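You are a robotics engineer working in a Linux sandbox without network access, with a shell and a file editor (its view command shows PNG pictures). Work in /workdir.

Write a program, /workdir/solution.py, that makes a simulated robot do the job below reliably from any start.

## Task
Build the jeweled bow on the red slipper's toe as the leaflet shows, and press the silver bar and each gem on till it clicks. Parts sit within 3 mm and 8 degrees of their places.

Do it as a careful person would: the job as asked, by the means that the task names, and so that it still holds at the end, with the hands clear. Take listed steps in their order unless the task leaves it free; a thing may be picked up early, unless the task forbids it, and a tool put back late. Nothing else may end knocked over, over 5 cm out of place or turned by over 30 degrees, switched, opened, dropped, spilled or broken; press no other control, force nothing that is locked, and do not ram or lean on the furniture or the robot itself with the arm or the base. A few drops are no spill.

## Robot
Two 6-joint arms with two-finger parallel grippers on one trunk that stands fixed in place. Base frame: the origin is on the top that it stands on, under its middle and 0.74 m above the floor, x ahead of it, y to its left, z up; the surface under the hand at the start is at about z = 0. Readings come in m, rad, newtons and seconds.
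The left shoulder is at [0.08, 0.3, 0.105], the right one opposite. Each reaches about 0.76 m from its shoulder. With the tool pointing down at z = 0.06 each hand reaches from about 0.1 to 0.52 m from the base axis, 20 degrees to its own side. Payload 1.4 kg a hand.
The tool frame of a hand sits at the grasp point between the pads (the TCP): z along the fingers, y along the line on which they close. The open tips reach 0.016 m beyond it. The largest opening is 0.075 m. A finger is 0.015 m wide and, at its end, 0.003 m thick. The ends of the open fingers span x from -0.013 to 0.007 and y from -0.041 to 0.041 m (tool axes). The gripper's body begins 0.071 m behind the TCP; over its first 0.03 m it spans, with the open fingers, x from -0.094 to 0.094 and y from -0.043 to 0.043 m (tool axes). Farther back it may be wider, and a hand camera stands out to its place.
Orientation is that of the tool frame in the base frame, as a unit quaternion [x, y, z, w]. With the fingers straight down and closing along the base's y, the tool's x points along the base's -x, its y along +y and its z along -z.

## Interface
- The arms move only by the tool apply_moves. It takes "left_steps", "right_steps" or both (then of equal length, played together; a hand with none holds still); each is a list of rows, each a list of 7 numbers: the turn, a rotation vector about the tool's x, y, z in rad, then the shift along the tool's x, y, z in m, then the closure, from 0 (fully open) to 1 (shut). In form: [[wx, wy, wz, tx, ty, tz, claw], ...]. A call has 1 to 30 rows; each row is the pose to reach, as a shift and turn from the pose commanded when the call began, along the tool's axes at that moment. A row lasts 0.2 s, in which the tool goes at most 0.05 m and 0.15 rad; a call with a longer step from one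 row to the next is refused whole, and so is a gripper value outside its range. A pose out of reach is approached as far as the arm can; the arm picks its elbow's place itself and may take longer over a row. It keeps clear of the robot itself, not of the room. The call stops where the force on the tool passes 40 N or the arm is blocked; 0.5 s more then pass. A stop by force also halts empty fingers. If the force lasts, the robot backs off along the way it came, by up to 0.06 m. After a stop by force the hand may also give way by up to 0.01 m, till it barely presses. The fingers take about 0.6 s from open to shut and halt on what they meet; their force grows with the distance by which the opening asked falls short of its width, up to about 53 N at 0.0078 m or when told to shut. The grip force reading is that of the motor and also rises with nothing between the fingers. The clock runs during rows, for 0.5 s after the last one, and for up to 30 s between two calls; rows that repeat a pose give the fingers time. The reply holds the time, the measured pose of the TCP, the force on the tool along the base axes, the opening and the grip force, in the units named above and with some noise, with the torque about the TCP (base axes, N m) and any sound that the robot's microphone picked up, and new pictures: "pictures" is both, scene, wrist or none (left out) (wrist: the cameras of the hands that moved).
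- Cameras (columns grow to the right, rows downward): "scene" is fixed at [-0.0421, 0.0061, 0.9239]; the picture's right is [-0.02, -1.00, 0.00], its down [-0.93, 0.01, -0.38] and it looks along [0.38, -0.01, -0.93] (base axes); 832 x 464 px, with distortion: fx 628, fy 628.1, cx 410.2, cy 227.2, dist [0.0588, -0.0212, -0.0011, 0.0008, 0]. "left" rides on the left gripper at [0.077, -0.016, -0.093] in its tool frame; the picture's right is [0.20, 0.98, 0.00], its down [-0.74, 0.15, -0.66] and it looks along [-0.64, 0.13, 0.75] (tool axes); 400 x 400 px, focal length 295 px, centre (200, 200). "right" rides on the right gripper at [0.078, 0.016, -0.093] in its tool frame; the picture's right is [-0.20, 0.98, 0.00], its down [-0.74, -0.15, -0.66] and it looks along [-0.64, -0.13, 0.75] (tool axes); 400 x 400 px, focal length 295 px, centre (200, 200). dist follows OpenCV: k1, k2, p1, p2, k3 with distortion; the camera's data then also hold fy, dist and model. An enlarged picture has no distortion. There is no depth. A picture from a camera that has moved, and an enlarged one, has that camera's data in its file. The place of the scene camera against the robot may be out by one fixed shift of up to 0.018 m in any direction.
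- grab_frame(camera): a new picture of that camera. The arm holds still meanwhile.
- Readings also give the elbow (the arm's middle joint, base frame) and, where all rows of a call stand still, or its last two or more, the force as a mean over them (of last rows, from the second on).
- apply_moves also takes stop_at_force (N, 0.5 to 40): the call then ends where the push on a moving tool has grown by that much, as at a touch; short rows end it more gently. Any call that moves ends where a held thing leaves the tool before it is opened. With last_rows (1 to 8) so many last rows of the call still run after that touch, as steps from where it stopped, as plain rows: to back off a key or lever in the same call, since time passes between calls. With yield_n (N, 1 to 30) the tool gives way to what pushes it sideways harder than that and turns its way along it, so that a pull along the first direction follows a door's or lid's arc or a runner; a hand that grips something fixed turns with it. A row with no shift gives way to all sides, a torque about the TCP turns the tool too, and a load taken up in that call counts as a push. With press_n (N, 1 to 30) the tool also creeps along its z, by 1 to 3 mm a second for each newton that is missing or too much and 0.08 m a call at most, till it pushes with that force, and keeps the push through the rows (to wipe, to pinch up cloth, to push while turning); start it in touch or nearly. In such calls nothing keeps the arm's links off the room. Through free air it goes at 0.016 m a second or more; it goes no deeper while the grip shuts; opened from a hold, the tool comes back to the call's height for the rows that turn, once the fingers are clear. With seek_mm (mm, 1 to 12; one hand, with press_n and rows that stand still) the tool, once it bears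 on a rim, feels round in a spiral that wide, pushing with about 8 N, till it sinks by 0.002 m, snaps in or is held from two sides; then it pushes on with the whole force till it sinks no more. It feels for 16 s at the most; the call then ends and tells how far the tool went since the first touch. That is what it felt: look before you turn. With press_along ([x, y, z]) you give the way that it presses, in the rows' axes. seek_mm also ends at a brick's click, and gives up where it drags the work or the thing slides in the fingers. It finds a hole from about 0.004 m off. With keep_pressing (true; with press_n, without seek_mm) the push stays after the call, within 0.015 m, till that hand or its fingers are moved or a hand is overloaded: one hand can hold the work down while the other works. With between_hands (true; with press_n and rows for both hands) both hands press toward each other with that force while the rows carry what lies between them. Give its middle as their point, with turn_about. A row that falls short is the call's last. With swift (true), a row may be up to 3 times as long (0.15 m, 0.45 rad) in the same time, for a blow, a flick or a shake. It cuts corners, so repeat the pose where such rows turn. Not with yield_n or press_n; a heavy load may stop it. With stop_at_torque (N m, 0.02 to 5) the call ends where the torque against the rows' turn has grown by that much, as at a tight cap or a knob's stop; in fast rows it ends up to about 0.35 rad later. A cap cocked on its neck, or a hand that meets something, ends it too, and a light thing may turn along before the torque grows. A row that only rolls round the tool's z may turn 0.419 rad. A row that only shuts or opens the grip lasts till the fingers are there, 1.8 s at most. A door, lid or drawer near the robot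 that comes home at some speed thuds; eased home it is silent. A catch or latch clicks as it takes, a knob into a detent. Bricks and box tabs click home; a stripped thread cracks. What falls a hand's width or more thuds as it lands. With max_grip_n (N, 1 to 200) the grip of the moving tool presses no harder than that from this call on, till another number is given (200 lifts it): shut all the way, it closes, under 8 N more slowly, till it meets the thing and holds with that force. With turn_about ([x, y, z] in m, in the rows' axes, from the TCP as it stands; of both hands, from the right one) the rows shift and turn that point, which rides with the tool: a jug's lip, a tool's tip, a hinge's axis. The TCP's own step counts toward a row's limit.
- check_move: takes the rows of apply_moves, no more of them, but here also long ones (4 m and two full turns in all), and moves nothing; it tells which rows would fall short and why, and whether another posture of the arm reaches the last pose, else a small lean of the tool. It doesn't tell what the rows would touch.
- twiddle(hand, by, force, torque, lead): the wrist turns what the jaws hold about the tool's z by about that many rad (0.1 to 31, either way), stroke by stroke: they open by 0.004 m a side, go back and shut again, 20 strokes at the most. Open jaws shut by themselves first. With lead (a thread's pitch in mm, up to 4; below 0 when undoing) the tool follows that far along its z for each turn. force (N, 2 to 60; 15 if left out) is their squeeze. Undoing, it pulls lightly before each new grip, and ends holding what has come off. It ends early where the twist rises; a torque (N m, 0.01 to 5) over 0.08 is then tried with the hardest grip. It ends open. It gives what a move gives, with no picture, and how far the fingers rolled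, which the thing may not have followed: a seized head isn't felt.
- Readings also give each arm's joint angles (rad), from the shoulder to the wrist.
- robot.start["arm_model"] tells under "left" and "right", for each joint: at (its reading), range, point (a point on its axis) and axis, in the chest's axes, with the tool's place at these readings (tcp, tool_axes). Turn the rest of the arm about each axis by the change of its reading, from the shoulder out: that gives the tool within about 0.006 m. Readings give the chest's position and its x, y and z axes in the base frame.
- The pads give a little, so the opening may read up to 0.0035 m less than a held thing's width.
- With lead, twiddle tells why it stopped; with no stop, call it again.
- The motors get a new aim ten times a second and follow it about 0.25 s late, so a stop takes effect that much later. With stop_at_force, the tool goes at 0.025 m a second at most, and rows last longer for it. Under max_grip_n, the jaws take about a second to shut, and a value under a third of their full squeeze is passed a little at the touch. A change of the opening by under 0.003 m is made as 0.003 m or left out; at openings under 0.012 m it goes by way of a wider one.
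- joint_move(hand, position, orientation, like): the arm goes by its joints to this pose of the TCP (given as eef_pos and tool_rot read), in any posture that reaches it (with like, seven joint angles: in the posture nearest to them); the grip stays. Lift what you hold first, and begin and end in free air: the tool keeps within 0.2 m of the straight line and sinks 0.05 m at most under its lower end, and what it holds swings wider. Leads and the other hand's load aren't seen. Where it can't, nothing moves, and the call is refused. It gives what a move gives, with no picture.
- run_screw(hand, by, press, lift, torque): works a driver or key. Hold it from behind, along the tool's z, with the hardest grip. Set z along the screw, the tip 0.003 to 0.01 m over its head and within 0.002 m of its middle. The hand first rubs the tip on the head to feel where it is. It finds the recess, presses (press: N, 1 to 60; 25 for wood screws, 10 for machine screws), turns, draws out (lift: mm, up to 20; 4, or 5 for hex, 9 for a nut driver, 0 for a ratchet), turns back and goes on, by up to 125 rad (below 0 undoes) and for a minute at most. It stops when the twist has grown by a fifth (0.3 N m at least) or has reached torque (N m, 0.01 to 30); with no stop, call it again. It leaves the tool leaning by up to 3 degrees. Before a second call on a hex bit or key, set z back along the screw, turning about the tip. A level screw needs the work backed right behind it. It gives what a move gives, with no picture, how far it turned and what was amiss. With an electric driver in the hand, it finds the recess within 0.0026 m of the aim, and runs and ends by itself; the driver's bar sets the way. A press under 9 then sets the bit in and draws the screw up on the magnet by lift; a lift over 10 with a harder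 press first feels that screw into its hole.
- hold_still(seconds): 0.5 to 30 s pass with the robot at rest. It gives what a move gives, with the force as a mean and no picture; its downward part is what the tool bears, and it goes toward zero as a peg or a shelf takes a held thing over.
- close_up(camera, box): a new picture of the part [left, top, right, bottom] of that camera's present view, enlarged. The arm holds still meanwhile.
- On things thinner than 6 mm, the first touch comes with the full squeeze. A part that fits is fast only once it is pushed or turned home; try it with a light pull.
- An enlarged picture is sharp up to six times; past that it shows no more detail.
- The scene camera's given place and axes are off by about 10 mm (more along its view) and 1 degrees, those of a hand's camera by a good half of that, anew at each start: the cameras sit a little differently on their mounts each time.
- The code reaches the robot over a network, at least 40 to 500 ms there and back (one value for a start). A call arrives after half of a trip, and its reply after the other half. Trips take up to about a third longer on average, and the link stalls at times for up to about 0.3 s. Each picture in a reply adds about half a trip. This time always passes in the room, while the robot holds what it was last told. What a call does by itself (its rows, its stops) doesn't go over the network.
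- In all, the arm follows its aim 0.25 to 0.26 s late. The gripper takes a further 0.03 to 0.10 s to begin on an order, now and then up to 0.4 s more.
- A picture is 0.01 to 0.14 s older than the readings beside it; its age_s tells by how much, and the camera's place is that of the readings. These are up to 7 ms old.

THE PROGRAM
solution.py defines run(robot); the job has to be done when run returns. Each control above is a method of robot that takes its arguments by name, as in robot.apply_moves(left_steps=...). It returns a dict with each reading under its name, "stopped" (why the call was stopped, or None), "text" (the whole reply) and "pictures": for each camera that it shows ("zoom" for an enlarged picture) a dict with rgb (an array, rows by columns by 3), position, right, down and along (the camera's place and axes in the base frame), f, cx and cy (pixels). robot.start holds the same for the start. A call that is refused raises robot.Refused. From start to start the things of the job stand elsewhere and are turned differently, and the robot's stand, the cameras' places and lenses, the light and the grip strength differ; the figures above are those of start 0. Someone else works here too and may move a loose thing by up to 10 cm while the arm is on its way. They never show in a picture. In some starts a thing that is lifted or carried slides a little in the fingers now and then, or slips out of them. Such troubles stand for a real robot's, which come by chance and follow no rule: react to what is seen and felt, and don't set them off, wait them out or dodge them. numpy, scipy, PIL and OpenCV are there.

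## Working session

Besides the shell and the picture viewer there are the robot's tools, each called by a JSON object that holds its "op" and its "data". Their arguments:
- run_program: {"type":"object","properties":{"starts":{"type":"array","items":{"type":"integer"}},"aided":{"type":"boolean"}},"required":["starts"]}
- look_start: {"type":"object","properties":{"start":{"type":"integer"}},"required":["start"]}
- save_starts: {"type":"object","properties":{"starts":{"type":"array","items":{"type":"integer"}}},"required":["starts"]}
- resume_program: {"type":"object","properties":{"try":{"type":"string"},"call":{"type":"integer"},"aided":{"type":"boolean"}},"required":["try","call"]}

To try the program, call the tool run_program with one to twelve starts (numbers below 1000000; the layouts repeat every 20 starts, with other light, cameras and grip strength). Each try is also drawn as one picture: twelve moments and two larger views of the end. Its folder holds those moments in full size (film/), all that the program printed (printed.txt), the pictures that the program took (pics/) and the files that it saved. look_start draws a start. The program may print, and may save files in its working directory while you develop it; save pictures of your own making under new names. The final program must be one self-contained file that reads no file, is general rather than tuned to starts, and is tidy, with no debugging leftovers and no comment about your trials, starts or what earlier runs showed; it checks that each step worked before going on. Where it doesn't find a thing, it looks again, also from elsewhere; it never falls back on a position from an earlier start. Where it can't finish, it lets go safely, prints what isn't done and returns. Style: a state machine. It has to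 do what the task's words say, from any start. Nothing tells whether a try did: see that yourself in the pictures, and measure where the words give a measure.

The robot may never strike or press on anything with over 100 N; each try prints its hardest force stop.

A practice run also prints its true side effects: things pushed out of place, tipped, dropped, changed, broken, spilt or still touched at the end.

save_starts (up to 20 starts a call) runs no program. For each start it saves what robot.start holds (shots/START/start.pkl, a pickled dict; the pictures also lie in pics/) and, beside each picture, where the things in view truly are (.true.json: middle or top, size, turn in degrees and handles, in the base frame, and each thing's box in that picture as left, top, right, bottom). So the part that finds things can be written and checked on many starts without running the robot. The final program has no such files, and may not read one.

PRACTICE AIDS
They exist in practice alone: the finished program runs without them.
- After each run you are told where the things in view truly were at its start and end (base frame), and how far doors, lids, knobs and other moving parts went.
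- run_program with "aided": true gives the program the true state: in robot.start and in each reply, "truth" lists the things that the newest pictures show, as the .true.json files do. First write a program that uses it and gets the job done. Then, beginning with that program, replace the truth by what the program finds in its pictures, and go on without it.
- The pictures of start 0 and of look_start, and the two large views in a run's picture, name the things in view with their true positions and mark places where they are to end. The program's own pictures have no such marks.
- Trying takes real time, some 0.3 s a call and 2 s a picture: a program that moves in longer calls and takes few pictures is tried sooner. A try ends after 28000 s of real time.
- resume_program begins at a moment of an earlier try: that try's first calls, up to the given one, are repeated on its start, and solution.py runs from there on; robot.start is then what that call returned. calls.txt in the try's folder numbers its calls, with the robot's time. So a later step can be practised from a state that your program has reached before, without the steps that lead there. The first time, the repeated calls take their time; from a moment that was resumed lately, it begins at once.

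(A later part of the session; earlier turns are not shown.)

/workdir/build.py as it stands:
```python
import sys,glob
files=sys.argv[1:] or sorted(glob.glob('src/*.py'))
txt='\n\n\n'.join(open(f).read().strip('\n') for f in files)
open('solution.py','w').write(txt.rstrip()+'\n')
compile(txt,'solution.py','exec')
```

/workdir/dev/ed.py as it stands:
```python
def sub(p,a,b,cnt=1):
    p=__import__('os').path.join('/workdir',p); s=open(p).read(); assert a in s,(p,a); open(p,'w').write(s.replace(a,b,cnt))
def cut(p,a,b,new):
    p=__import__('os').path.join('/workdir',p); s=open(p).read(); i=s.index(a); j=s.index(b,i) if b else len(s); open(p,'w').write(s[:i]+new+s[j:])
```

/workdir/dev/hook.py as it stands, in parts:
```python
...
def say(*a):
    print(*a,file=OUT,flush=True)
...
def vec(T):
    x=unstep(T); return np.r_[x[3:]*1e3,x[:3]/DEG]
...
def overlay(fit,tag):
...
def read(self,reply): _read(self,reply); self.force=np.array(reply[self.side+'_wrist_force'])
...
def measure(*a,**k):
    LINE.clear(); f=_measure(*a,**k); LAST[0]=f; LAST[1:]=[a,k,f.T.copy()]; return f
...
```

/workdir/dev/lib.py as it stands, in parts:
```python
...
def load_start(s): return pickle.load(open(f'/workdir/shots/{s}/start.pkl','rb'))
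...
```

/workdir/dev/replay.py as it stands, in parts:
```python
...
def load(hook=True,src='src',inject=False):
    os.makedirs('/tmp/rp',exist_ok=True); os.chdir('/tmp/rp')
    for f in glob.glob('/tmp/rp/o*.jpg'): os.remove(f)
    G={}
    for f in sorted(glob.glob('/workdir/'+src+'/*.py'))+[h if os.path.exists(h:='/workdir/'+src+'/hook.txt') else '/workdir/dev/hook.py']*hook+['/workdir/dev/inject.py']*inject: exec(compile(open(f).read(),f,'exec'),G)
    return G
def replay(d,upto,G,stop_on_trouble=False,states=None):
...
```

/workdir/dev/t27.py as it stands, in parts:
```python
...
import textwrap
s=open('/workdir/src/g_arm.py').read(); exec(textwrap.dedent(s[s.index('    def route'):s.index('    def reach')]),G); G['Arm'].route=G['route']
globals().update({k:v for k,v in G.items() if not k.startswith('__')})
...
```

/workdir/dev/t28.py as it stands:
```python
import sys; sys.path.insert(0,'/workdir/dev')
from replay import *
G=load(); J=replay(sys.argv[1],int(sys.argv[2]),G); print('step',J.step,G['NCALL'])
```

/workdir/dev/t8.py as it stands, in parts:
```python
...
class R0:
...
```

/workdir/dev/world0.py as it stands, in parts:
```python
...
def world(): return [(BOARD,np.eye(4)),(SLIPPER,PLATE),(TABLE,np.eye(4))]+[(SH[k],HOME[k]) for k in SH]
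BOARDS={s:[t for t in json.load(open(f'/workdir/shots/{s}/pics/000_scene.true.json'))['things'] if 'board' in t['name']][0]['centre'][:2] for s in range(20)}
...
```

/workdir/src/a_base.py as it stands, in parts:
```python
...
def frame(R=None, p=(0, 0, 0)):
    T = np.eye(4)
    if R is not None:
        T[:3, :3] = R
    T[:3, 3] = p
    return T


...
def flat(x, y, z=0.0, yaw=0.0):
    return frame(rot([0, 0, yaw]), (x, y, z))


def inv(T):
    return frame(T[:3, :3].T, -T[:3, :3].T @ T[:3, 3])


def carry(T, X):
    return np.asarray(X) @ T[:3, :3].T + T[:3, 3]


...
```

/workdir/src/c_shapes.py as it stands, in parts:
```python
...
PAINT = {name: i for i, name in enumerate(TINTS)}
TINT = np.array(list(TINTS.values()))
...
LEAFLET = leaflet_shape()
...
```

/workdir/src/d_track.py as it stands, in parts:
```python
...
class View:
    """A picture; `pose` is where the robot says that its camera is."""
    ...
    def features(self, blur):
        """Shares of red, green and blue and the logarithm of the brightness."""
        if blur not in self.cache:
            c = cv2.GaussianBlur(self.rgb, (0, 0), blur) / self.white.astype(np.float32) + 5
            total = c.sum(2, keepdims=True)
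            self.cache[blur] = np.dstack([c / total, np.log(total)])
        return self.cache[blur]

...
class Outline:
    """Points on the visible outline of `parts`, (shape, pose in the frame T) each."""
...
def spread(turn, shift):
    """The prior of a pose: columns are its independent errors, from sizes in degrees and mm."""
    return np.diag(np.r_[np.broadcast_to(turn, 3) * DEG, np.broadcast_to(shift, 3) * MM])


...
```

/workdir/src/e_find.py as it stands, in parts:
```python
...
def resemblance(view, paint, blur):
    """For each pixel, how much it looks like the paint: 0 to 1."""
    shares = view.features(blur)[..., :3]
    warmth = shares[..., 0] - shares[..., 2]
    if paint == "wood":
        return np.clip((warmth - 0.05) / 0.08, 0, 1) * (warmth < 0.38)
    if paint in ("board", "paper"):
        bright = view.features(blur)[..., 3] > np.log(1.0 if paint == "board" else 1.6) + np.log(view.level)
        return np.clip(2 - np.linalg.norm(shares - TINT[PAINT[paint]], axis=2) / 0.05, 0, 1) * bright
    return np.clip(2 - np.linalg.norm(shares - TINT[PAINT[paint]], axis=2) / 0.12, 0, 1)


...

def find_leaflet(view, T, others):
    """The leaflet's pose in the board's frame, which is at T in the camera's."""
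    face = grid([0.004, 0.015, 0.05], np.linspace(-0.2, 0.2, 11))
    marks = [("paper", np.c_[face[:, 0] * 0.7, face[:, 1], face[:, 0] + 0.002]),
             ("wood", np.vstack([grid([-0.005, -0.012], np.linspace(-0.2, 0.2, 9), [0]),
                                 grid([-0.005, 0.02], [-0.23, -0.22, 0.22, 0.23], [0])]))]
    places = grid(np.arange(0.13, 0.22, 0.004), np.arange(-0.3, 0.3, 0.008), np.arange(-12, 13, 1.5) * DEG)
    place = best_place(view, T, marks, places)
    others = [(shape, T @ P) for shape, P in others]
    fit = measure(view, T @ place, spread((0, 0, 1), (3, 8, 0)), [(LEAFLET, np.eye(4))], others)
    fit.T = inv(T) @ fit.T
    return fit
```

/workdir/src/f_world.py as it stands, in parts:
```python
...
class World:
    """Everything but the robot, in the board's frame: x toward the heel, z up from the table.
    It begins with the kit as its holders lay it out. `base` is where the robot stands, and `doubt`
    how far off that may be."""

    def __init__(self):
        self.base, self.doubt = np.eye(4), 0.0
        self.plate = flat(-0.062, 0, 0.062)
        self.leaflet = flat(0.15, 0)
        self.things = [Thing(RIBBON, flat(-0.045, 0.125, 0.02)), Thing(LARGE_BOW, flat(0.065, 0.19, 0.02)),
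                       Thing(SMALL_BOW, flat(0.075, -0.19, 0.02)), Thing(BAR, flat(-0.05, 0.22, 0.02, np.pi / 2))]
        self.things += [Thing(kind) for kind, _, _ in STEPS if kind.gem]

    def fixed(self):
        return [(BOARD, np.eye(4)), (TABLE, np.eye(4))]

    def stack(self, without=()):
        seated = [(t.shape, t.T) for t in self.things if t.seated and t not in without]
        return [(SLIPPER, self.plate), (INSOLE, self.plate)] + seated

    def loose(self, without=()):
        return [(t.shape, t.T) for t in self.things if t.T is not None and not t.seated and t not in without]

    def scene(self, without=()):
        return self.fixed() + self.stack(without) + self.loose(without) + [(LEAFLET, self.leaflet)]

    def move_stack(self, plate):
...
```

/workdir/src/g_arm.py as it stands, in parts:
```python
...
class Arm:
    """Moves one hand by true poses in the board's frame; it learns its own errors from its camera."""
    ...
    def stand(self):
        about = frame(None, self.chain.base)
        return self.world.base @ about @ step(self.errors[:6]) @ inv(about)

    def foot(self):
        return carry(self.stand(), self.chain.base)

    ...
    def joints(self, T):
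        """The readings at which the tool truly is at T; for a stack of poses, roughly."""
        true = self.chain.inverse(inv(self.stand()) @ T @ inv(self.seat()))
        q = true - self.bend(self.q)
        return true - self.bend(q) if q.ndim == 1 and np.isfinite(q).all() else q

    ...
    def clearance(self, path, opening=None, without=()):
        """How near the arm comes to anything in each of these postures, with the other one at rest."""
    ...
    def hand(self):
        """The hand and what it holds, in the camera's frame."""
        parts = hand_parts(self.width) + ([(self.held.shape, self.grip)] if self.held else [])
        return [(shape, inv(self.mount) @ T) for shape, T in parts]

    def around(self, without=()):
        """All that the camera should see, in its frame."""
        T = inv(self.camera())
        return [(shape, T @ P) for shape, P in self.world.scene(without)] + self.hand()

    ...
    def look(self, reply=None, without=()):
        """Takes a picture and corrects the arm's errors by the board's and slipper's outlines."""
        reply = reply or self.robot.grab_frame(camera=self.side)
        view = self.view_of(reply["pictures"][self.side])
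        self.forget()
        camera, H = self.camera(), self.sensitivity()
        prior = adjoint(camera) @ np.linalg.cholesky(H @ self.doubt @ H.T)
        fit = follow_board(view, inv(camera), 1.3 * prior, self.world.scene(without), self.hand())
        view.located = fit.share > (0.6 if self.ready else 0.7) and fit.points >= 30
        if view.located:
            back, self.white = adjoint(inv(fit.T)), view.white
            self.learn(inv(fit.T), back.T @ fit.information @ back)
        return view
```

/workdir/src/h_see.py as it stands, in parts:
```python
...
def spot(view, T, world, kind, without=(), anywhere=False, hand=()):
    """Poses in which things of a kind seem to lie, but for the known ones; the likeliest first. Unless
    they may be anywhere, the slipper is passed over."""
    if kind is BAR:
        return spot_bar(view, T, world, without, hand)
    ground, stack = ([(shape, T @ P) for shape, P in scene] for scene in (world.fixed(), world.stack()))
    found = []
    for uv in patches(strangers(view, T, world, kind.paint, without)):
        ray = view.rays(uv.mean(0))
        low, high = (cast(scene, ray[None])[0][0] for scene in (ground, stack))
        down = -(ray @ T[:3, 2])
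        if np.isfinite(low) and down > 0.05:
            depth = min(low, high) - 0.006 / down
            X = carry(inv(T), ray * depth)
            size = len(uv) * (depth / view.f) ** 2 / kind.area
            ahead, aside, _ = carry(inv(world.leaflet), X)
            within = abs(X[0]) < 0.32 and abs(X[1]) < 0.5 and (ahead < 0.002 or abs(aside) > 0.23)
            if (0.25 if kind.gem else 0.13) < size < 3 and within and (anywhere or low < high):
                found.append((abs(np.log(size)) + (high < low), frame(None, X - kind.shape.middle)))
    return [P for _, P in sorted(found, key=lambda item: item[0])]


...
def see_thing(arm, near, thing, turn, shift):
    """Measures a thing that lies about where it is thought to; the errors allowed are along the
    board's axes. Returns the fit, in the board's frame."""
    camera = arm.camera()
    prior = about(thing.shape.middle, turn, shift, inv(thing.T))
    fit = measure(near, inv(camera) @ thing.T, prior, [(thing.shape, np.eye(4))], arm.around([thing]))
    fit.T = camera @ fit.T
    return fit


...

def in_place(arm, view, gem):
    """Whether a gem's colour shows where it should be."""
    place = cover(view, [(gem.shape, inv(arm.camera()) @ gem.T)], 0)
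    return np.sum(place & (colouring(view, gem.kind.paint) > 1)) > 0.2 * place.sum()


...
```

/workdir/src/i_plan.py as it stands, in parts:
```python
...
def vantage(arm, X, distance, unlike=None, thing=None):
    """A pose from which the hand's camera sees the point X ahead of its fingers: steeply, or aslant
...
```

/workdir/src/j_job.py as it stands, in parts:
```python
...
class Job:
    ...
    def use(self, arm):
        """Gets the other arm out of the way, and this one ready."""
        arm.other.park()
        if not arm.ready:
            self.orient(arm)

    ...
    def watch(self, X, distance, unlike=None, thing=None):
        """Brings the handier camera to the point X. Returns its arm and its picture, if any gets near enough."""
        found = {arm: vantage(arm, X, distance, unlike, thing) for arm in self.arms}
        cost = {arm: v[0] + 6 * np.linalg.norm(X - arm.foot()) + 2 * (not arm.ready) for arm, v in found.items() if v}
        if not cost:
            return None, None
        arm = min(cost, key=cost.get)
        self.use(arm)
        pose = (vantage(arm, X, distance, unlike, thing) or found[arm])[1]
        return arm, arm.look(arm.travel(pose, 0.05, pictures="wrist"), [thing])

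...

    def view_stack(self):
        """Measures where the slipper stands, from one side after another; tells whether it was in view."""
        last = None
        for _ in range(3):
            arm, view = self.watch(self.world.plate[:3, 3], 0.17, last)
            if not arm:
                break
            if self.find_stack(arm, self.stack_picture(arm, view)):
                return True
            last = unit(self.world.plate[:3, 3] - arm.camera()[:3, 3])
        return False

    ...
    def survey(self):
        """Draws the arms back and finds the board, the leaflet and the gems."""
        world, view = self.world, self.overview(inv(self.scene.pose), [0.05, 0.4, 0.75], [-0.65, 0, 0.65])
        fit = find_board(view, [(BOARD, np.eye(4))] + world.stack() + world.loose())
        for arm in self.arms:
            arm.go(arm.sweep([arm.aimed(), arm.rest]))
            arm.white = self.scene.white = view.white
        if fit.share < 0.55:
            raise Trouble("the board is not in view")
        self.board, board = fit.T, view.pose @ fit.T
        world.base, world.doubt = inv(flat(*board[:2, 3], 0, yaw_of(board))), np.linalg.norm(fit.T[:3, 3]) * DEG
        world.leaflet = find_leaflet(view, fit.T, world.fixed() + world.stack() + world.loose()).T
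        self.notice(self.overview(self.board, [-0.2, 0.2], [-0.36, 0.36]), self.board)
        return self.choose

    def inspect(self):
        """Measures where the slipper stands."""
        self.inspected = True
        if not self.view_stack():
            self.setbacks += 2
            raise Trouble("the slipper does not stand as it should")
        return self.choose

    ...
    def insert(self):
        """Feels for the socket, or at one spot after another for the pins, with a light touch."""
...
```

```bash
cd /workdir && ls runs/047_start2209/pics | tail -4; ls runs/047_start2209 | grep -v "^o0"; ls runs/047_start2209/film; cat runs/047_start2209/printed.txt | tail; python3 - <<'EOF'
import pickle
L=pickle.load(open('/workdir/runs/047_start2209/log.pkl','rb'))
for e in L[122:131]: print(e['n'],e['call'],e['reply'].get('heard'),[l for l in e['reply'].get('text','').split('\n') if 'hear' in l or 'sound' in l or 'snap' in l])
EOF
grep -l "HEARD snap" runs/0[2-4]*/trace.txt | wc -l; grep -B2 "HEARD snap" runs/0[3-4]*/trace.txt | cut -c1-150 | head -60
```

```text
244_left.json
244_left.png
245_zoom.json
245_zoom.png
calls.txt
film
film.png
log.pkl
meas.pkl
pics
printed.txt
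sights.pkl
solution.py
start.pkl
trace.txt
00_0s.png
01_24s.png
02_52s.png
03_73s.png
04_99s.png
05_129s.png
06_163s.png
07_207s.png
08_261s.png
09_316s.png
10_396s.png
11_481s.png
123 apply_moves None []
124 apply_moves None []
125 apply_moves None []
126 apply_moves None []
127 grab_frame None []
128 close_up None []
129 apply_moves snap ['heard: snap']
130 apply_moves None []
131 apply_moves None []
20
runs/037_start501/trace.txt-   stack o099 0.86 177 plate [-61.47  -1.83   0.81]
runs/037_start501/trace.txt-RELEASE step 8 #289 t 677
runs/037_start501/trace.txt:   #290 HEARD snap STOPPED None w 20.2
--
runs/038_start603/trace.txt-   stack o053 0.87 206 plate [-62.78   1.49   0.01]
runs/038_start603/trace.txt-RELEASE step 6 #157 t 404
runs/038_start603/trace.txt:   #158 HEARD snap STOPPED None w 21.1
--
runs/039_start606/trace.txt-   stack o053 0.79 185 plate [-63.82  -1.42  -0.05]
runs/039_start606/trace.txt-RELEASE step 6 #163 t 458
runs/039_start606/trace.txt:   #164 HEARD snap STOPPED None w 21.4
--
runs/039_start616/trace.txt-   stack o070 0.82 169 plate [-60.09  -2.34   0.2 ]
runs/039_start616/trace.txt-RELEASE step 8 #201 t 487
runs/039_start616/trace.txt:   #202 HEARD snap STOPPED None w 20.1
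--
runs/039_start618/trace.txt-   stack o063 0.59 132 plate [-62.9   -0.09  -0.49]
runs/039_start618/trace.txt-RELEASE step 7 #172 t 425
runs/039_start618/trace.txt:   #173 HEARD snap STOPPED None w 20.4
--
runs/040_start605/trace.txt-   stack o047 0.74 147 plate [-61.96  -0.34  -0.18]
runs/040_start605/trace.txt-RELEASE step 5 #141 t 308
runs/040_start605/trace.txt:   #142 HEARD snap STOPPED None w 21.4
--
runs/040_start605/trace.txt-   stack o104 0.75 149 plate [-62.06  -0.18   0.12]
runs/040_start605/trace.txt-RELEASE step 8 #270 t 599
runs/040_start605/trace.txt:   #271 HEARD snap STOPPED None w 20.2
--
runs/040_start702/trace.txt-   stack o058 0.77 111 plate [-62.74   3.06  -1.25]
runs/040_start702/trace.txt-INSERT step 7 #165 t 392
runs/040_start702/trace.txt:   #166 HEARD snap STOPPED None w 11.2
--
runs/040_start712/trace.txt-   stack o037 0.79 161 plate [-61.9   -0.88  -2.11]
runs/040_start712/trace.txt-RELEASE step 4 #105 t 247
runs/040_start712/trace.txt:   #106 HEARD snap STOPPED None w 23.8
--
runs/040_start712/trace.txt-   stack o076 0.73 146 plate [-61.67  -1.66  -2.81]
runs/040_start712/trace.txt-RELEASE step 7 #203 t 502
runs/040_start712/trace.txt:   #204 HEARD snap STOPPED None w 20.4
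--
runs/041_start711/trace.txt-   stack o054 0.52 96 plate [-61.42  -2.7    0.24]
runs/041_start711/trace.txt-RELEASE step 5 #145 t 338
runs/041_start711/trace.txt:   #146 HEARD snap STOPPED None w 21.3
--
runs/041_start718/trace.txt-   stack o051 0.86 205 plate [-61.33   0.45  -0.43]
runs/041_start718/trace.txt-RELEASE step 6 #147 t 368
runs/041_start718/trace.txt:   #148 HEARD snap STOPPED None w 21.4
--
runs/046_start2116/trace.txt-   stack o073 0.90 195 plate [-63.36  -1.83   0.39]
runs/046_start2116/trace.txt-RELEASE step 8 #203 t 473
runs/046_start2116/trace.txt:   #204 HEARD snap STOPPED None w 20.2
--
runs/046_start2136/trace.txt-   stack o046 0.89 195 plate [-60.78  -1.39   0.41]
runs/046_start2136/trace.txt-RELEASE step 5 #150 t 375
runs/046_start2136/trace.txt:   #151 HEARD snap STOPPED None w 21.3
--
runs/047_start2202/trace.txt-   stack o044 0.79 160 plate [-60.71  -0.45  -0.96]
runs/047_start2202/trace.txt-RELEASE step 5 #125 t 281
runs/047_start2202/trace.txt:   #126 HEARD snap STOPPED None w 21.3
--
```

```bash
cd /workdir && sed -n 128,136p runs/047_start2209/calls.txt | cut -c1-150; cat > solution.py <<'EOF'
import numpy as np
def show(tag,r):
    print(tag,r.get('heard'),r.get('stopped'),r.get('left_eef_pos'),r.get('left_wrist_force'))
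    for t in r.get('truth') or []:
        if t['centre'][2]>.08 and t['centre'][2]<.1: print('   ',t['name'],t['centre'],t['tilt'],t['foot_top_z'],t['size'])
def run(robot):
    show('start',robot.grab_frame(camera='left'))
    r=robot.apply_moves(left_steps=[[0,0,0,0,0,0,1]]*6); show('shut',r)
    r=robot.apply_moves(left_steps=[[0,0,0,0,0,.002*k,1] for k in range(1,12)],pictures='wrist'); show('down',r)
    r=robot.apply_moves(left_steps=[[0,0,0,0,0,0,1]]*10,press_n=20,pictures='wrist'); show('press',r)
    r=robot.apply_moves(left_steps=[[0,0,0,0,0,-.005*k,1] for k in range(1,12)],pictures='wrist'); show('up',r)
EOF
```

```text
128 299.9 s close_up
129 301.5 s apply_moves
130 302.9 s apply_moves
131 307.8 s apply_moves
132 308.2 s close_up
133 316.2 s apply_moves
134 318.3 s apply_moves
135 318.8 s close_up
136 319.7 s check_move
```

{"op": "resume_program", "data": {"try": "047_start2209", "call": 130, "aided": true}}

```text
start 2209: the program ran to its end; ended at 314 s after 5 calls; force stops 0; side effects: none; picture: runs/048_start2209/film.png
truly, at the start (base frame, m): ribbon tail piece middle [0.295, 0.385, 0.023], turned -90.0 degrees; large bow middle [0.425, 0.45, 0.024], turned -90.0 degrees; small bow middle [0.435, 0.07, 0.023], turned -90.0 degrees; setting bar middle [0.31, 0.48, 0.024], turned 0.0 degrees; round gem middle [0.292, -0.012, 0.018], turned 65.0 degrees; round gem middle [0.285, 0.173, 0.018], turned 119.0 degrees; round gem middle [0.259, 0.111, 0.021], turned -95.0 degrees; round gem middle [0.369, 0.347, 0.018], turned 110.0 degrees; flat glitter slipper middle [0.36, 0.26, 0.048], turned -90.0 degrees; bow work board middle [0.36, 0.26, 0.014], turned -90.0 degrees; bow leaflet middle [0.619, 0.347, 0.133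], turned -90.0 degrees
truly, at the end (base frame, m): ribbon tail piece middle [0.279, 0.26, 0.064], turned -91.0 degrees; large bow middle [0.299, 0.259, 0.07], turned -90.0 degrees; small bow middle [0.299, 0.259, 0.077], turned -90.0 degrees; setting bar middle [0.298, 0.26, 0.085], turned -90.0 degrees; square gem middle [0.298, 0.26, 0.092], turned -91.0 degrees; round gem middle [0.292, -0.012, 0.018], turned 65.0 degrees; round gem middle [0.299, 0.279, 0.093], turned -76.0 degrees; round gem middle [0.259, 0.111, 0.021], turned -95.0 degrees; round gem middle [0.369, 0.347, 0.018], turned 110.0 degrees; flat glitter slipper middle [0.36, 0.26, 0.048], turned -90.0 degrees; bow work board middle [0.36, 0.26, 0.014], turned -90.0 degrees; bow leaflet middle [0.619, 0.347, 0.133], turned -90.0 degrees
start None None None None
    setting bar [0.298, 0.26, 0.085] 0 [0.08, 0.089] [0.092, 0.02, 0.008]
    square gem [0.298, 0.26, 0.092] 0 [0.086, 0.099] [0.016, 0.016, 0.012]
    round gem [0.298, 0.279, 0.093] 0 [0.086, 0.099] [0.014, 0.014, 0.012]
shut None None [0.3007, 0.2814, 0.126] [0.1, 0.5, -0.7]
    setting bar [0.298, 0.26, 0.085] 0 [0.08, 0.089] [0.092, 0.02, 0.008]
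    square gem [0.298, 0.26, 0.092] 0 [0.086, 0.099] [0.016, 0.016, 0.012]
    round gem [0.298, 0.279, 0.093] 0 [0.086, 0.099] [0.014, 0.014, 0.012]
down None None [0.3013, 0.2817, 0.1144] [2.7, 0.9, 7.3]
    setting bar [0.298, 0.26, 0.085] 0 [0.08, 0.089] [0.092, 0.02, 0.008]
    square gem [0.298, 0.26, 0.092] 0 [0.086, 0.099] [0.016, 0.016, 0.012]
    round gem [0.298, 0.279, 0.093] 0 [0.086, 0.099] [0.014, 0.014, 0.012]
press None None [0.3008, 0.2815, 0.1128] [-2.2, 1.7, 20.9]
    setting bar [0.298, 0.26, 0.085] 0 [0.08, 0.089] [0.092, 0.02, 0.008]
    square gem [0.298, 0.26, 0.092] 0 [0.086, 0.099] [0.016, 0.016, 0.012]
    round gem [0.299, 0.279, 0.093] 0 [0.086, 0.099] [0.014, 0.014, 0.012]
up None None [0.3002, 0.2806, 0.1391] [-2.5, -0.7, -2.9]
    setting bar [0.298, 0.26, 0.085] 0 [0.08, 0.089] [0.092, 0.02, 0.008]
    square gem [0.298, 0.26, 0.092] 0 [0.086, 0.099] [0.016, 0.016, 0.012]
    round gem [0.299, 0.279, 0.093] 0 [0.086, 0.099] [0.014, 0.014, 0.012]
```

```bash
cd /workdir
python3 - <<'EOF'
exec(open('/workdir/dev/ed.py').read())
p='src/e_find.py'
s=open(p).read()
i=s.index('\n\ndef find_leaflet')
open(p,'w').write(s[:i])
sub(p,'''    if paint in ("board", "paper"):
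        bright = view.features(blur)[..., 3] > np.log(1.0 if paint == "board" else 1.6) + np.log(view.level)
''','''    if paint == "board":
        bright = view.features(blur)[..., 3] > np.log(view.level)
''')
p='src/f_world.py'
sub(p,'''    It begins with the kit as its holders lay it out. `base` is where the robot stands, and `doubt`
    how far off that may be."""''','''    It begins with the kit as its holders lay it out, and the leaflet close behind the board. `base` is where
    the robot stands, and `doubt` how far off that may be."""''')
sub(p,'self.leaflet = flat(0.15, 0)','self.leaflet = flat(0.135, 0)')
p='src/h_see.py'
sub(p,'''            ahead, aside, _ = carry(inv(world.leaflet), X)
            within = abs(X[0]) < 0.32 and abs(X[1]) < 0.5 and (ahead < 0.002 or abs(aside) > 0.23)
''','''            within = X[0] > -0.32 and abs(X[1]) < 0.5 and carry(inv(world.leaflet), X)[0] < 0.002
''')
sub(p,'''def in_place(''','''def see_leaflet(arm, view):
    """Measures where the leaflet stands, by its foot on the table. Returns the fit, in the board's frame."""
    camera, others = arm.camera(), [(shape, T) for shape, T in arm.around() if shape is not LEAFLET]
    fit = measure(view, inv(camera) @ flat(0.155, 0), spread((0, 0, 3), (15, 60, 0)), [(LEAFLET, np.eye(4))], others)
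    fit.T = camera @ fit.T
    return fit


def in_place(''')
p='src/j_job.py'
sub(p,'''        world.leaflet = find_leaflet(view, fit.T, world.fixed() + world.stack() + world.loose()).T
''','')
sub(p,'finds the board, the leaflet and the gems','finds the board and the gems')
sub(p,'''        """Measures where the slipper stands."""
        self.inspected = True
''','''        """Measures where the leaflet and the slipper stand."""
        self.view_leaflet()
        self.inspected = True
''')
sub(p,'''    def view_stack(self):''','''    def view_leaflet(self):
        """Measures where the leaflet stands, at one place along its foot after another."""
        for y in (0.08, -0.08, 0.14, 0):
            arm, view = self.watch(np.array([0.13, y, 0]), 0.24)
            if arm and view.located:
                fit = see_leaflet(arm, view)
                if fit.share > 0.45 and fit.points >= 60:
                    self.world.leaflet = fit.T
                    return

    def view_stack(self):''')
sub(p,'''        found = {arm: vantage(arm, X, distance, unlike, thing) for arm in self.arms}
        cost = {arm: v[0] + 6 * np.linalg.norm(X - arm.foot()) + 2 * (not arm.ready) for arm, v in found.items() if v}
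        if not cost:
            return None, None
        arm = min(cost, key=cost.get)
        self.use(arm)
''','''        for distance in distance * np.array([1, 0.85, 1.2]):
            found = {arm: vantage(arm, X, distance, unlike, thing) for arm in self.arms}
            if any(found.values()):
                break
        else:
            return None, None
        arm = min((arm for arm in found if found[arm]),
                  key=lambda arm: found[arm][0] + 6 * np.linalg.norm(X - arm.foot()) + 2 * (not arm.ready))
        self.use(arm)
''')
open('dev/hook.py','a').write('''_see_leaflet=see_leaflet
def see_leaflet(arm,view):
    f=_see_leaflet(arm,view); say('   leaflet o%03d %.2f %d'%(overlay(f,'leaflet'),f.share,f.points),vec(f.T)[[0,1,5]]); return f
''')
EOF
cat src/e_find.py | sed -n 1,35p; grep -n "best_place\|\"paper\"" src/*.py; cat dev/t40.py | head -40
```

```text
# ---------------------------------------------------------------- finding things anywhere

def resemblance(view, paint, blur):
    """For each pixel, how much it looks like the paint: 0 to 1."""
    shares = view.features(blur)[..., :3]
    warmth = shares[..., 0] - shares[..., 2]
    if paint == "wood":
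        return np.clip((warmth - 0.05) / 0.08, 0, 1) * (warmth < 0.38)
    if paint == "board":
        bright = view.features(blur)[..., 3] > np.log(view.level)
        return np.clip(2 - np.linalg.norm(shares - TINT[PAINT[paint]], axis=2) / 0.05, 0, 1) * bright
    return np.clip(2 - np.linalg.norm(shares - TINT[PAINT[paint]], axis=2) / 0.12, 0, 1)


def best_place(view, T, marks, places):
    """The place (x, y, yaw, in the frame T of the camera's) at which the marks, points for each
    paint, fall best on their colours."""
    score = np.zeros(len(places))
    c, s = np.cos(places[:, 2:]), np.sin(places[:, 2:])
    for paint, X in marks:
        image = np.pad(resemblance(view, paint, 2.0), 1)
        there = np.stack([places[:, :1] + c * X[:, 0] - s * X[:, 1],
                          places[:, 1:2] + s * X[:, 0] + c * X[:, 1], 0 * c + X[:, 2]], -1)
        uv = np.clip(view.project(carry(T, there)) + 1.5, 0, view.size + 1).astype(int)
        score += image[uv[..., 1], uv[..., 0]].mean(1)
    x, y, yaw = places[score.argmax()]
    return flat(x, y, 0, yaw)


def landmarks(scene, count):
    """Some points of each plain colour on the things of the scene, as seen from high above."""
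    above = frame(np.diag([1.0, -1, -1]), (0, 0, 5))
    xy = np.random.default_rng(0).permutation(grid(np.arange(-0.14, 0.14, 0.006), np.arange(-0.3, 0.3, 0.006)))
    rays = np.c_[xy / 5, np.ones(len(xy))]
src/c_shapes.py:7:    "silver": (0.34, 0.328, 0.332), "paper": (0.35, 0.33, 0.32), "finger": (0.34, 0.33, 0.33),
src/c_shapes.py:166:    return Shape([([(x, y, z) for x, z in side for y in (-210, 210)], "paper")])
src/d_track.py:66:    for name in ("board", "pad", "wood", "paper", "other", "silver"):
src/e_find.py:16:def best_place(view, T, marks, places):
src/e_find.py:69:    fit = Fit(inv(view.pose) @ best_place(view, inv(view.pose), landmarks(scene, 30), places))
# random gem placements through the planner
__name__='x'
exec(open('/workdir/dev/t8.py').read())
seed=int(sys.argv[1]); N=int(sys.argv[2]); rng=np.random.default_rng(seed)
pool=[]
for s in range(20):
    for t in truth(s):
        if 'gem' in t['name']:
            pool.append((np.array(t['centre'])[:2]-BOARDS[s], RED_GEM if 'square' in t['name'] else GREEN_GEM if max(t['size'])>.0135 else BLUE_GEM))
np.set_printoptions(precision=2)
st=load_start(0)
for n in range(N):
    b=(rng.choice([.26,.31,.36]),rng.choice([.01,.06,.11,.16,.21,.26,.31]))
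    w=World(); w.base=inv(flat(*b)); w.leaflet=flat(rng.uniform(.241,.261),rng.uniform(-.09,.09),0,rng.uniform(-4,4)*DEG)@flat(-.0965,0)
    L,R=Arm(R0(st),'left',w),Arm(R0(st),'right',w); L.other,R.other=R,L
    for a in (L,R): a.q=a.rest; a.ready=True
    w.things=w.things[:4]
    p,kind=pool[rng.integers(len(pool))]
    k={RED_GEM:4,GREEN_GEM:5,BLUE_GEM:7}[kind]+(rng.integers(2) if kind is not RED_GEM else 0)
    for j in range(k):
        if j>=4: w.things.append(Thing(STEPS[j][0]))
        w.things[j].T=w.seat(j); w.things[j].seated=True
    while True:
        X=np.r_[p+rng.normal(0,.025,2),0]; tilt=rng.choice([0,90,180],p=[.6,.25,.15])
        g=Thing(kind,frame(rot(UP*rng.uniform(0,7))@rot([0,tilt*DEG,0])@rot(UP*(0 if kind is RED_GEM else 15*DEG))))
        g.T=shifted(g.T,X-g.middle()); P=carry(g.T,g.shape.points); f=w.floor(P)
        g.T=shifted(g.T,UP*(f.max()-P[:,2].min()))
        P=carry(g.T,g.shape.points)
        d=min(sh.distance(carry(inv(T),P)).min() for sh,T in w.stack()+[(HOLDERS,np.eye(4)),(LEAFLET,w.leaflet)])
        lf=carry(inv(w.leaflet),g.middle())
        feet=min(np.linalg.norm((g.middle()-F)[:2]) for F in (L.foot(),R.foot(),w.base[:3,3]))
        if np.ptp(f)<.001 and d>.004 and not(lf[0]>0 and abs(lf[1])<.22) and feet>.09: break
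    g.level=True; w.things.append(g); th=g
    out='%d b(%.2f %.2f) %-9s (%4.0f %4.0f t%3.0f) gap %.0f'%(n,*b,kind.name,*th.middle()[:2]*1e3,tilt,d*1e3)
    v=[vantage(a,th.middle(),.17,None,th) for a in (L,R)]; out+=' v'+''.join('-' if x is None else 'LR'[i] for i,x in enumerate(v))
    if v==[None,None]: out+=' !! novantage'
    for m in range(7):
        t=time.time()
        try: p=plan_move(w,[L,R],th,w.seat(k))
        except Trouble as e: out+=' !! %s'%e; break
```

```bash
cd /workdir && python3 - <<'EOF'
exec(open('/workdir/dev/ed.py').read())
p='src/e_find.py'
s=open(p).read()
a=s.index('def resemblance'); b=s.index('def best_place')
s=s[:a]+'''def resemblance(view, paint):
    """For each pixel, how much it looks like the paint: 0 to 1."""
    features = view.features(2.0)
    if paint == "wood":
        warmth = features[..., 0] - features[..., 2]
        return np.clip((warmth - 0.05) / 0.08, 0, 1) * (warmth < 0.38)
    gap = np.linalg.norm(features[..., :3] - TINT[PAINT[paint]], axis=2)
    if paint == "board":
        return np.clip(2 - gap / 0.05, 0, 1) * (features[..., 3] > np.log(view.level))
    return np.clip(2 - gap / 0.12, 0, 1)


'''+s[b:]
s=s.replace('resemblance(view, paint, 2.0)','resemblance(view, paint)')
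open(p,'w').write(s)
p='src/f_world.py'
sub(p,'''    def scene(self, without=()):
        return self.fixed() + self.stack(without) + self.loose(without) + [(LEAFLET, self.leaflet)]
''','''    def kit(self, without=()):
        return self.fixed() + self.stack(without) + self.loose(without)

    def scene(self, without=()):
        return self.kit(without) + [(LEAFLET, self.leaflet)]
''')
sub('src/g_arm.py','1.3 * prior, self.world.scene(without), self.hand())','1.3 * prior, self.world.kit(without), self.hand())')
sub('src/j_job.py','if arm and view.located:','if arm:')
sub('src/h_see.py','''    camera, others = arm.camera(), [(shape, T) for shape, T in arm.around() if shape is not LEAFLET]
''','''    camera = arm.camera()
    others = [(shape, inv(camera) @ T) for shape, T in arm.world.kit()] + arm.hand()
''')
EOF
sed -n 58,90p src/e_find.py; head -20 dev/t8.py
cat > dev/t53.py <<'EOF'
# leaflet vantage by layout
__name__='x'
exec(open('/workdir/dev/t8.py').read())
st=load_start(0)
for b in sorted(set(map(tuple,[BOARDS[s] for s in range(20)]))|{(.26,.01),(.26,.11),(.36,-.1),(.36,-.3),(.40,.2)}):
    w=World(); w.base=inv(flat(*b))
    L,R=Arm(R0(st),'left',w),Arm(R0(st),'right',w); L.other,R.other=R,L
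    for a in (L,R): a.q=a.rest; a.ready=False
    out='%s'%(np.round(b,2),)
    for y in (.08,-.08,.14,0):
        X=np.array([.13,y,0]); f={a:vantage(a,X,.24) for a in (L,R)}
        if not any(f.values()): out+=' | none'; continue
        a=min((a for a in f if f[a]),key=lambda a:f[a][0]+6*np.linalg.norm(X-a.foot())); T=f[a][1]; a.q=a.joints(T); a.width=.05
        v=View(st['pictures'][a.side]); C=inv(a.camera()); n=[]
        for Lf in (flat(.145,-.08,0,.07),flat(.165,.13,0,-.07)):
            n.append(len(Outline(v,C@Lf,[(LEAFLET,np.eye(4))],[(s,C@P) for s,P in w.kit()]+a.hand()).X))
        out+=' | %s c%.0f n%s z%.0f gap %.0f'%(a.side[0],f[a][0],n,T[2,3]*1e3,a.clearance([a.q])[0]*1e3)
    print(out)
EOF
python3 dev/t53.py
```

```text
    pixels = pixels[pixels.max(1) < 253]
    white = pixels[np.argsort(pixels.min(1))[-len(pixels) // 20:]].mean(0)
    view.set_white(3 * white / white.sum() * [0.96, 1, 1.04])


def find_board(view, kit):
    """The board's pose in the frame of the scene camera; `kit` is what should lie on it. The colours
    tell least about its distance, the less the flatter the view."""
    guess_white(view)
    scene = kit + [(TABLE, np.eye(4))]
    places = grid(np.arange(0.1, 0.6, 0.015), np.arange(-0.5, 0.55, 0.015), np.arange(-180, 180, 6) * DEG)
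    fit = Fit(inv(view.pose) @ best_place(view, inv(view.pose), landmarks(scene, 30), places))
    eye = inv(fit.T)[:3, 3]
    along_view = np.r_[0, 0, 0, 0.6 * DEG * eye * np.hypot(*eye[:2]) / eye[2]]
    for prior in (spread((1, 1, 2.5), (10, 10, 10)), spread(1, 4)):
        balance(view, fit.T, scene)
        fit = measure(view, fit.T, np.c_[prior, along_view], scene)
    return fit


def follow_board(view, T, prior, scene, hand):
    """The board's pose near T in the frame of a hand's camera. The whole scene leads to it; the board
    and the table, which come first in it, settle it."""
    balance(view, T, scene + [(shape, inv(T) @ P) for shape, P in hand])
    T = measure(view, T, prior, scene, hand).T
    return measure(view, T, prior, scene[:2], [(shape, T @ P) for shape, P in scene[2:]] + hand, wide=False)
# offline planner test
exec(open('/workdir/dev/world0.py').read())
import time
class R0:
    def __init__(s,st): s.start=st
def make(s):
    st=load_start(s); w=World(); b=BOARDS[s]; w.base=inv(flat(b[0],b[1]))
    tr=truth(s); lf=[t for t in tr if 'leaflet' in t['name']]
    if lf: lf=lf[0]; w.leaflet=flat(lf['centre'][0]-b[0],lf['centre'][1]-b[1],0,(lf['yaw']+90)*DEG)@flat(-.0965,0)
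    L,R=Arm(R0(st),'left',w),Arm(R0(st),'right',w); L.other,R.other=R,L
    w.things=w.things[:4]
    for a in (L,R):
        a.q=a.rest; a.ready=True
    for t in tr:
        if 'gem' in t['name']:
            kind=RED_GEM if 'square' in t['name'] else GREEN_GEM if max(t['size'])>.0135 else BLUE_GEM
            p=np.array(t['centre'])-[b[0],b[1],0]
            g=Thing(kind,frame(rot(UP*t['yaw']*DEG)@rot([t['tilt']*DEG,0,0]))); g.T=shifted(g.T,p-g.middle()); rest_on_floor(w,g); w.things.append(g)
    return w,L,R
if __name__=='__main__':
[0.26 0.01] | l c2 n[112, 143] z128 gap 36 | r c2 n[145, 139] z128 gap 35 | l c0 n[146, 144] z128 gap 36 | r c0 n[146, 121] z125 gap 18
[0.26 0.11] | l c1 n[112, 143] z128 gap 36 | l c1 n[146, 180] z124 gap 20 | l c1 n[125, 95] z124 gap 30 | l c0 n[153, 144] z124 gap 20
[0.26 0.26] | l c1 n[128, 184] z127 gap 33 | l c1 n[146, 179] z124 gap 20 | l c0 n[118, 162] z124 gap 33 | l c0 n[133, 80] z124 gap 30
[0.26 0.31] | l c1 n[224, 165] z128 gap 36 | l c1 n[148, 140] z128 gap 44 | l c1 n[199, 161] z124 gap 23 | l c0 n[147, 160] z124 gap 31
[0.31 0.06] | l c1 n[161, 84] z124 gap 33 | l c1 n[146, 180] z124 gap 20 | l c1 n[125, 95] z124 gap 33 | l c1 n[153, 144] z124 gap 20
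[0.31 0.16] | l c1 n[161, 84] z124 gap 33 | l c1 n[146, 180] z124 gap 20 | l c1 n[125, 95] z124 gap 33 | l c1 n[133, 80] z124 gap 30
[0.31 0.21] | l c1 n[161, 84] z124 gap 33 | l c1 n[146, 179] z124 gap 20 | l c1 n[118, 162] z124 gap 28 | l c0 n[133, 80] z124 gap 30
[0.31 0.31] | l c1 n[183, 150] z124 gap 31 | l c0 n[97, 134] z124 gap 33 | l c1 n[188, 149] z124 gap 33 | l c0 n[100, 152] z124 gap 28
[ 0.36 -0.3 ] | r c2 n[138, 76] z125 gap 32 | r c0 n[178, 67] z125 gap 34 | r c0 n[187, 76] z125 gap 34 | r c0 n[137, 154] z125 gap 29
[ 0.36 -0.1 ] | r c3 n[205, 161] z118 gap 27 | r c1 n[194, 190] z118 gap 23 | r c1 n[129, 155] z118 gap 52 | r c1 n[164, 181] z125 gap 28
[0.36 0.01] | l c2 n[165, 87] z117 gap 43 | r c2 n[194, 190] z118 gap 23 | l c0 n[120, 99] z117 gap 43 | r c0 n[186, 164] z118 gap 24
[0.36 0.16] | l c2 n[161, 84] z124 gap 33 | l c1 n[147, 109] z117 gap 24 | l c0 n[118, 162] z124 gap 33 | l c0 n[133, 80] z124 gap 30
[0.36 0.21] | l c2 n[172, 169] z124 gap 33 | l c0 n[147, 126] z124 gap 31 | l c0 n[118, 162] z124 gap 33 | l c0 n[133, 80] z124 gap 30
[0.36 0.26] | l c2 n[172, 169] z124 gap 33 | l c0 n[147, 126] z124 gap 31 | l c1 n[108, 162] z117 gap 41 | l c1 n[138, 79] z117 gap 24
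[0.36 0.31] | l c2 n[183, 150] z124 gap 31 | l c0 n[97, 134] z124 gap 33 | l c0 n[188, 149] z124 gap 33 | l c0 n[100, 152] z124 gap 28
[0.4 0.2] | l c2 n[172, 169] z124 gap 33 | l c0 n[147, 109] z117 gap 24 | l c0 n[118, 162] z124 gap 33 | l c0 n[138, 79] z117 gap 24
```

```bash
cd /workdir && python3 dev/t28.py runs/047_start2203 14 2>&1 | tail -5; cat /tmp/rp/trace.txt | cut -c1-160; python3 build.py src/*.py dev/hook.py
```

```text
DIVERGED at 10 close_up apply_moves
step 0 [10]
SURVEY step 0 #0 t 0
   noticed green gem [-168.88 -182.54    6.  ]
   noticed green gem [ -50.79 -239.42   20.9 ]
   noticed blue gem [107.35  70.79  17.6 ]
   noticed blue gem [  39.31 -294.45    6.  ]
INSPECT step 0 #4 t 6
   travel #7 l to [-79.27 -98.85 155.86] off [ 2.78 -1.94  0.24 -0.42  0.04 -0.31] F [2.2 0.6 1.7] w 49.8 
   look o001 left 0.97 243 moved [ 8.31  1.59  0.46 -1.42 -3.38  2.24] 
   travel #8 l to [-45.95  34.47 141.04] off [ 0.36 -2.33  0.66 -0.59  0.36 -0.86] F [ 1.6 -2.3  1.1] w 49.8 
   look o002 left 1.00 243 moved [ 2.66  1.52  0.93 -0.6  -0.15 -0.09] 
```

```bash
cd /workdir && cat > dev/t54.py <<'EOF'
import sys; sys.path.insert(0,'/workdir/dev')
from replay import *
G=load(); V=[]; _l=G['Arm'].look
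def look(self,*a,**k):
    v=_l(self,*a,**k); G['see_leaflet'](self,v); return v
G['Arm'].look=look
J=replay('runs/047_start2203',9,G)
EOF
python3 dev/t54.py; grep leaflet /tmp/rp/trace.txt; cp -r src keep/src_049
```

```text
   leaflet o002 1.00 87 [146.96  10.17   0.7 ]
   leaflet o004 0.80 66 [147.83  19.63   1.56]
```

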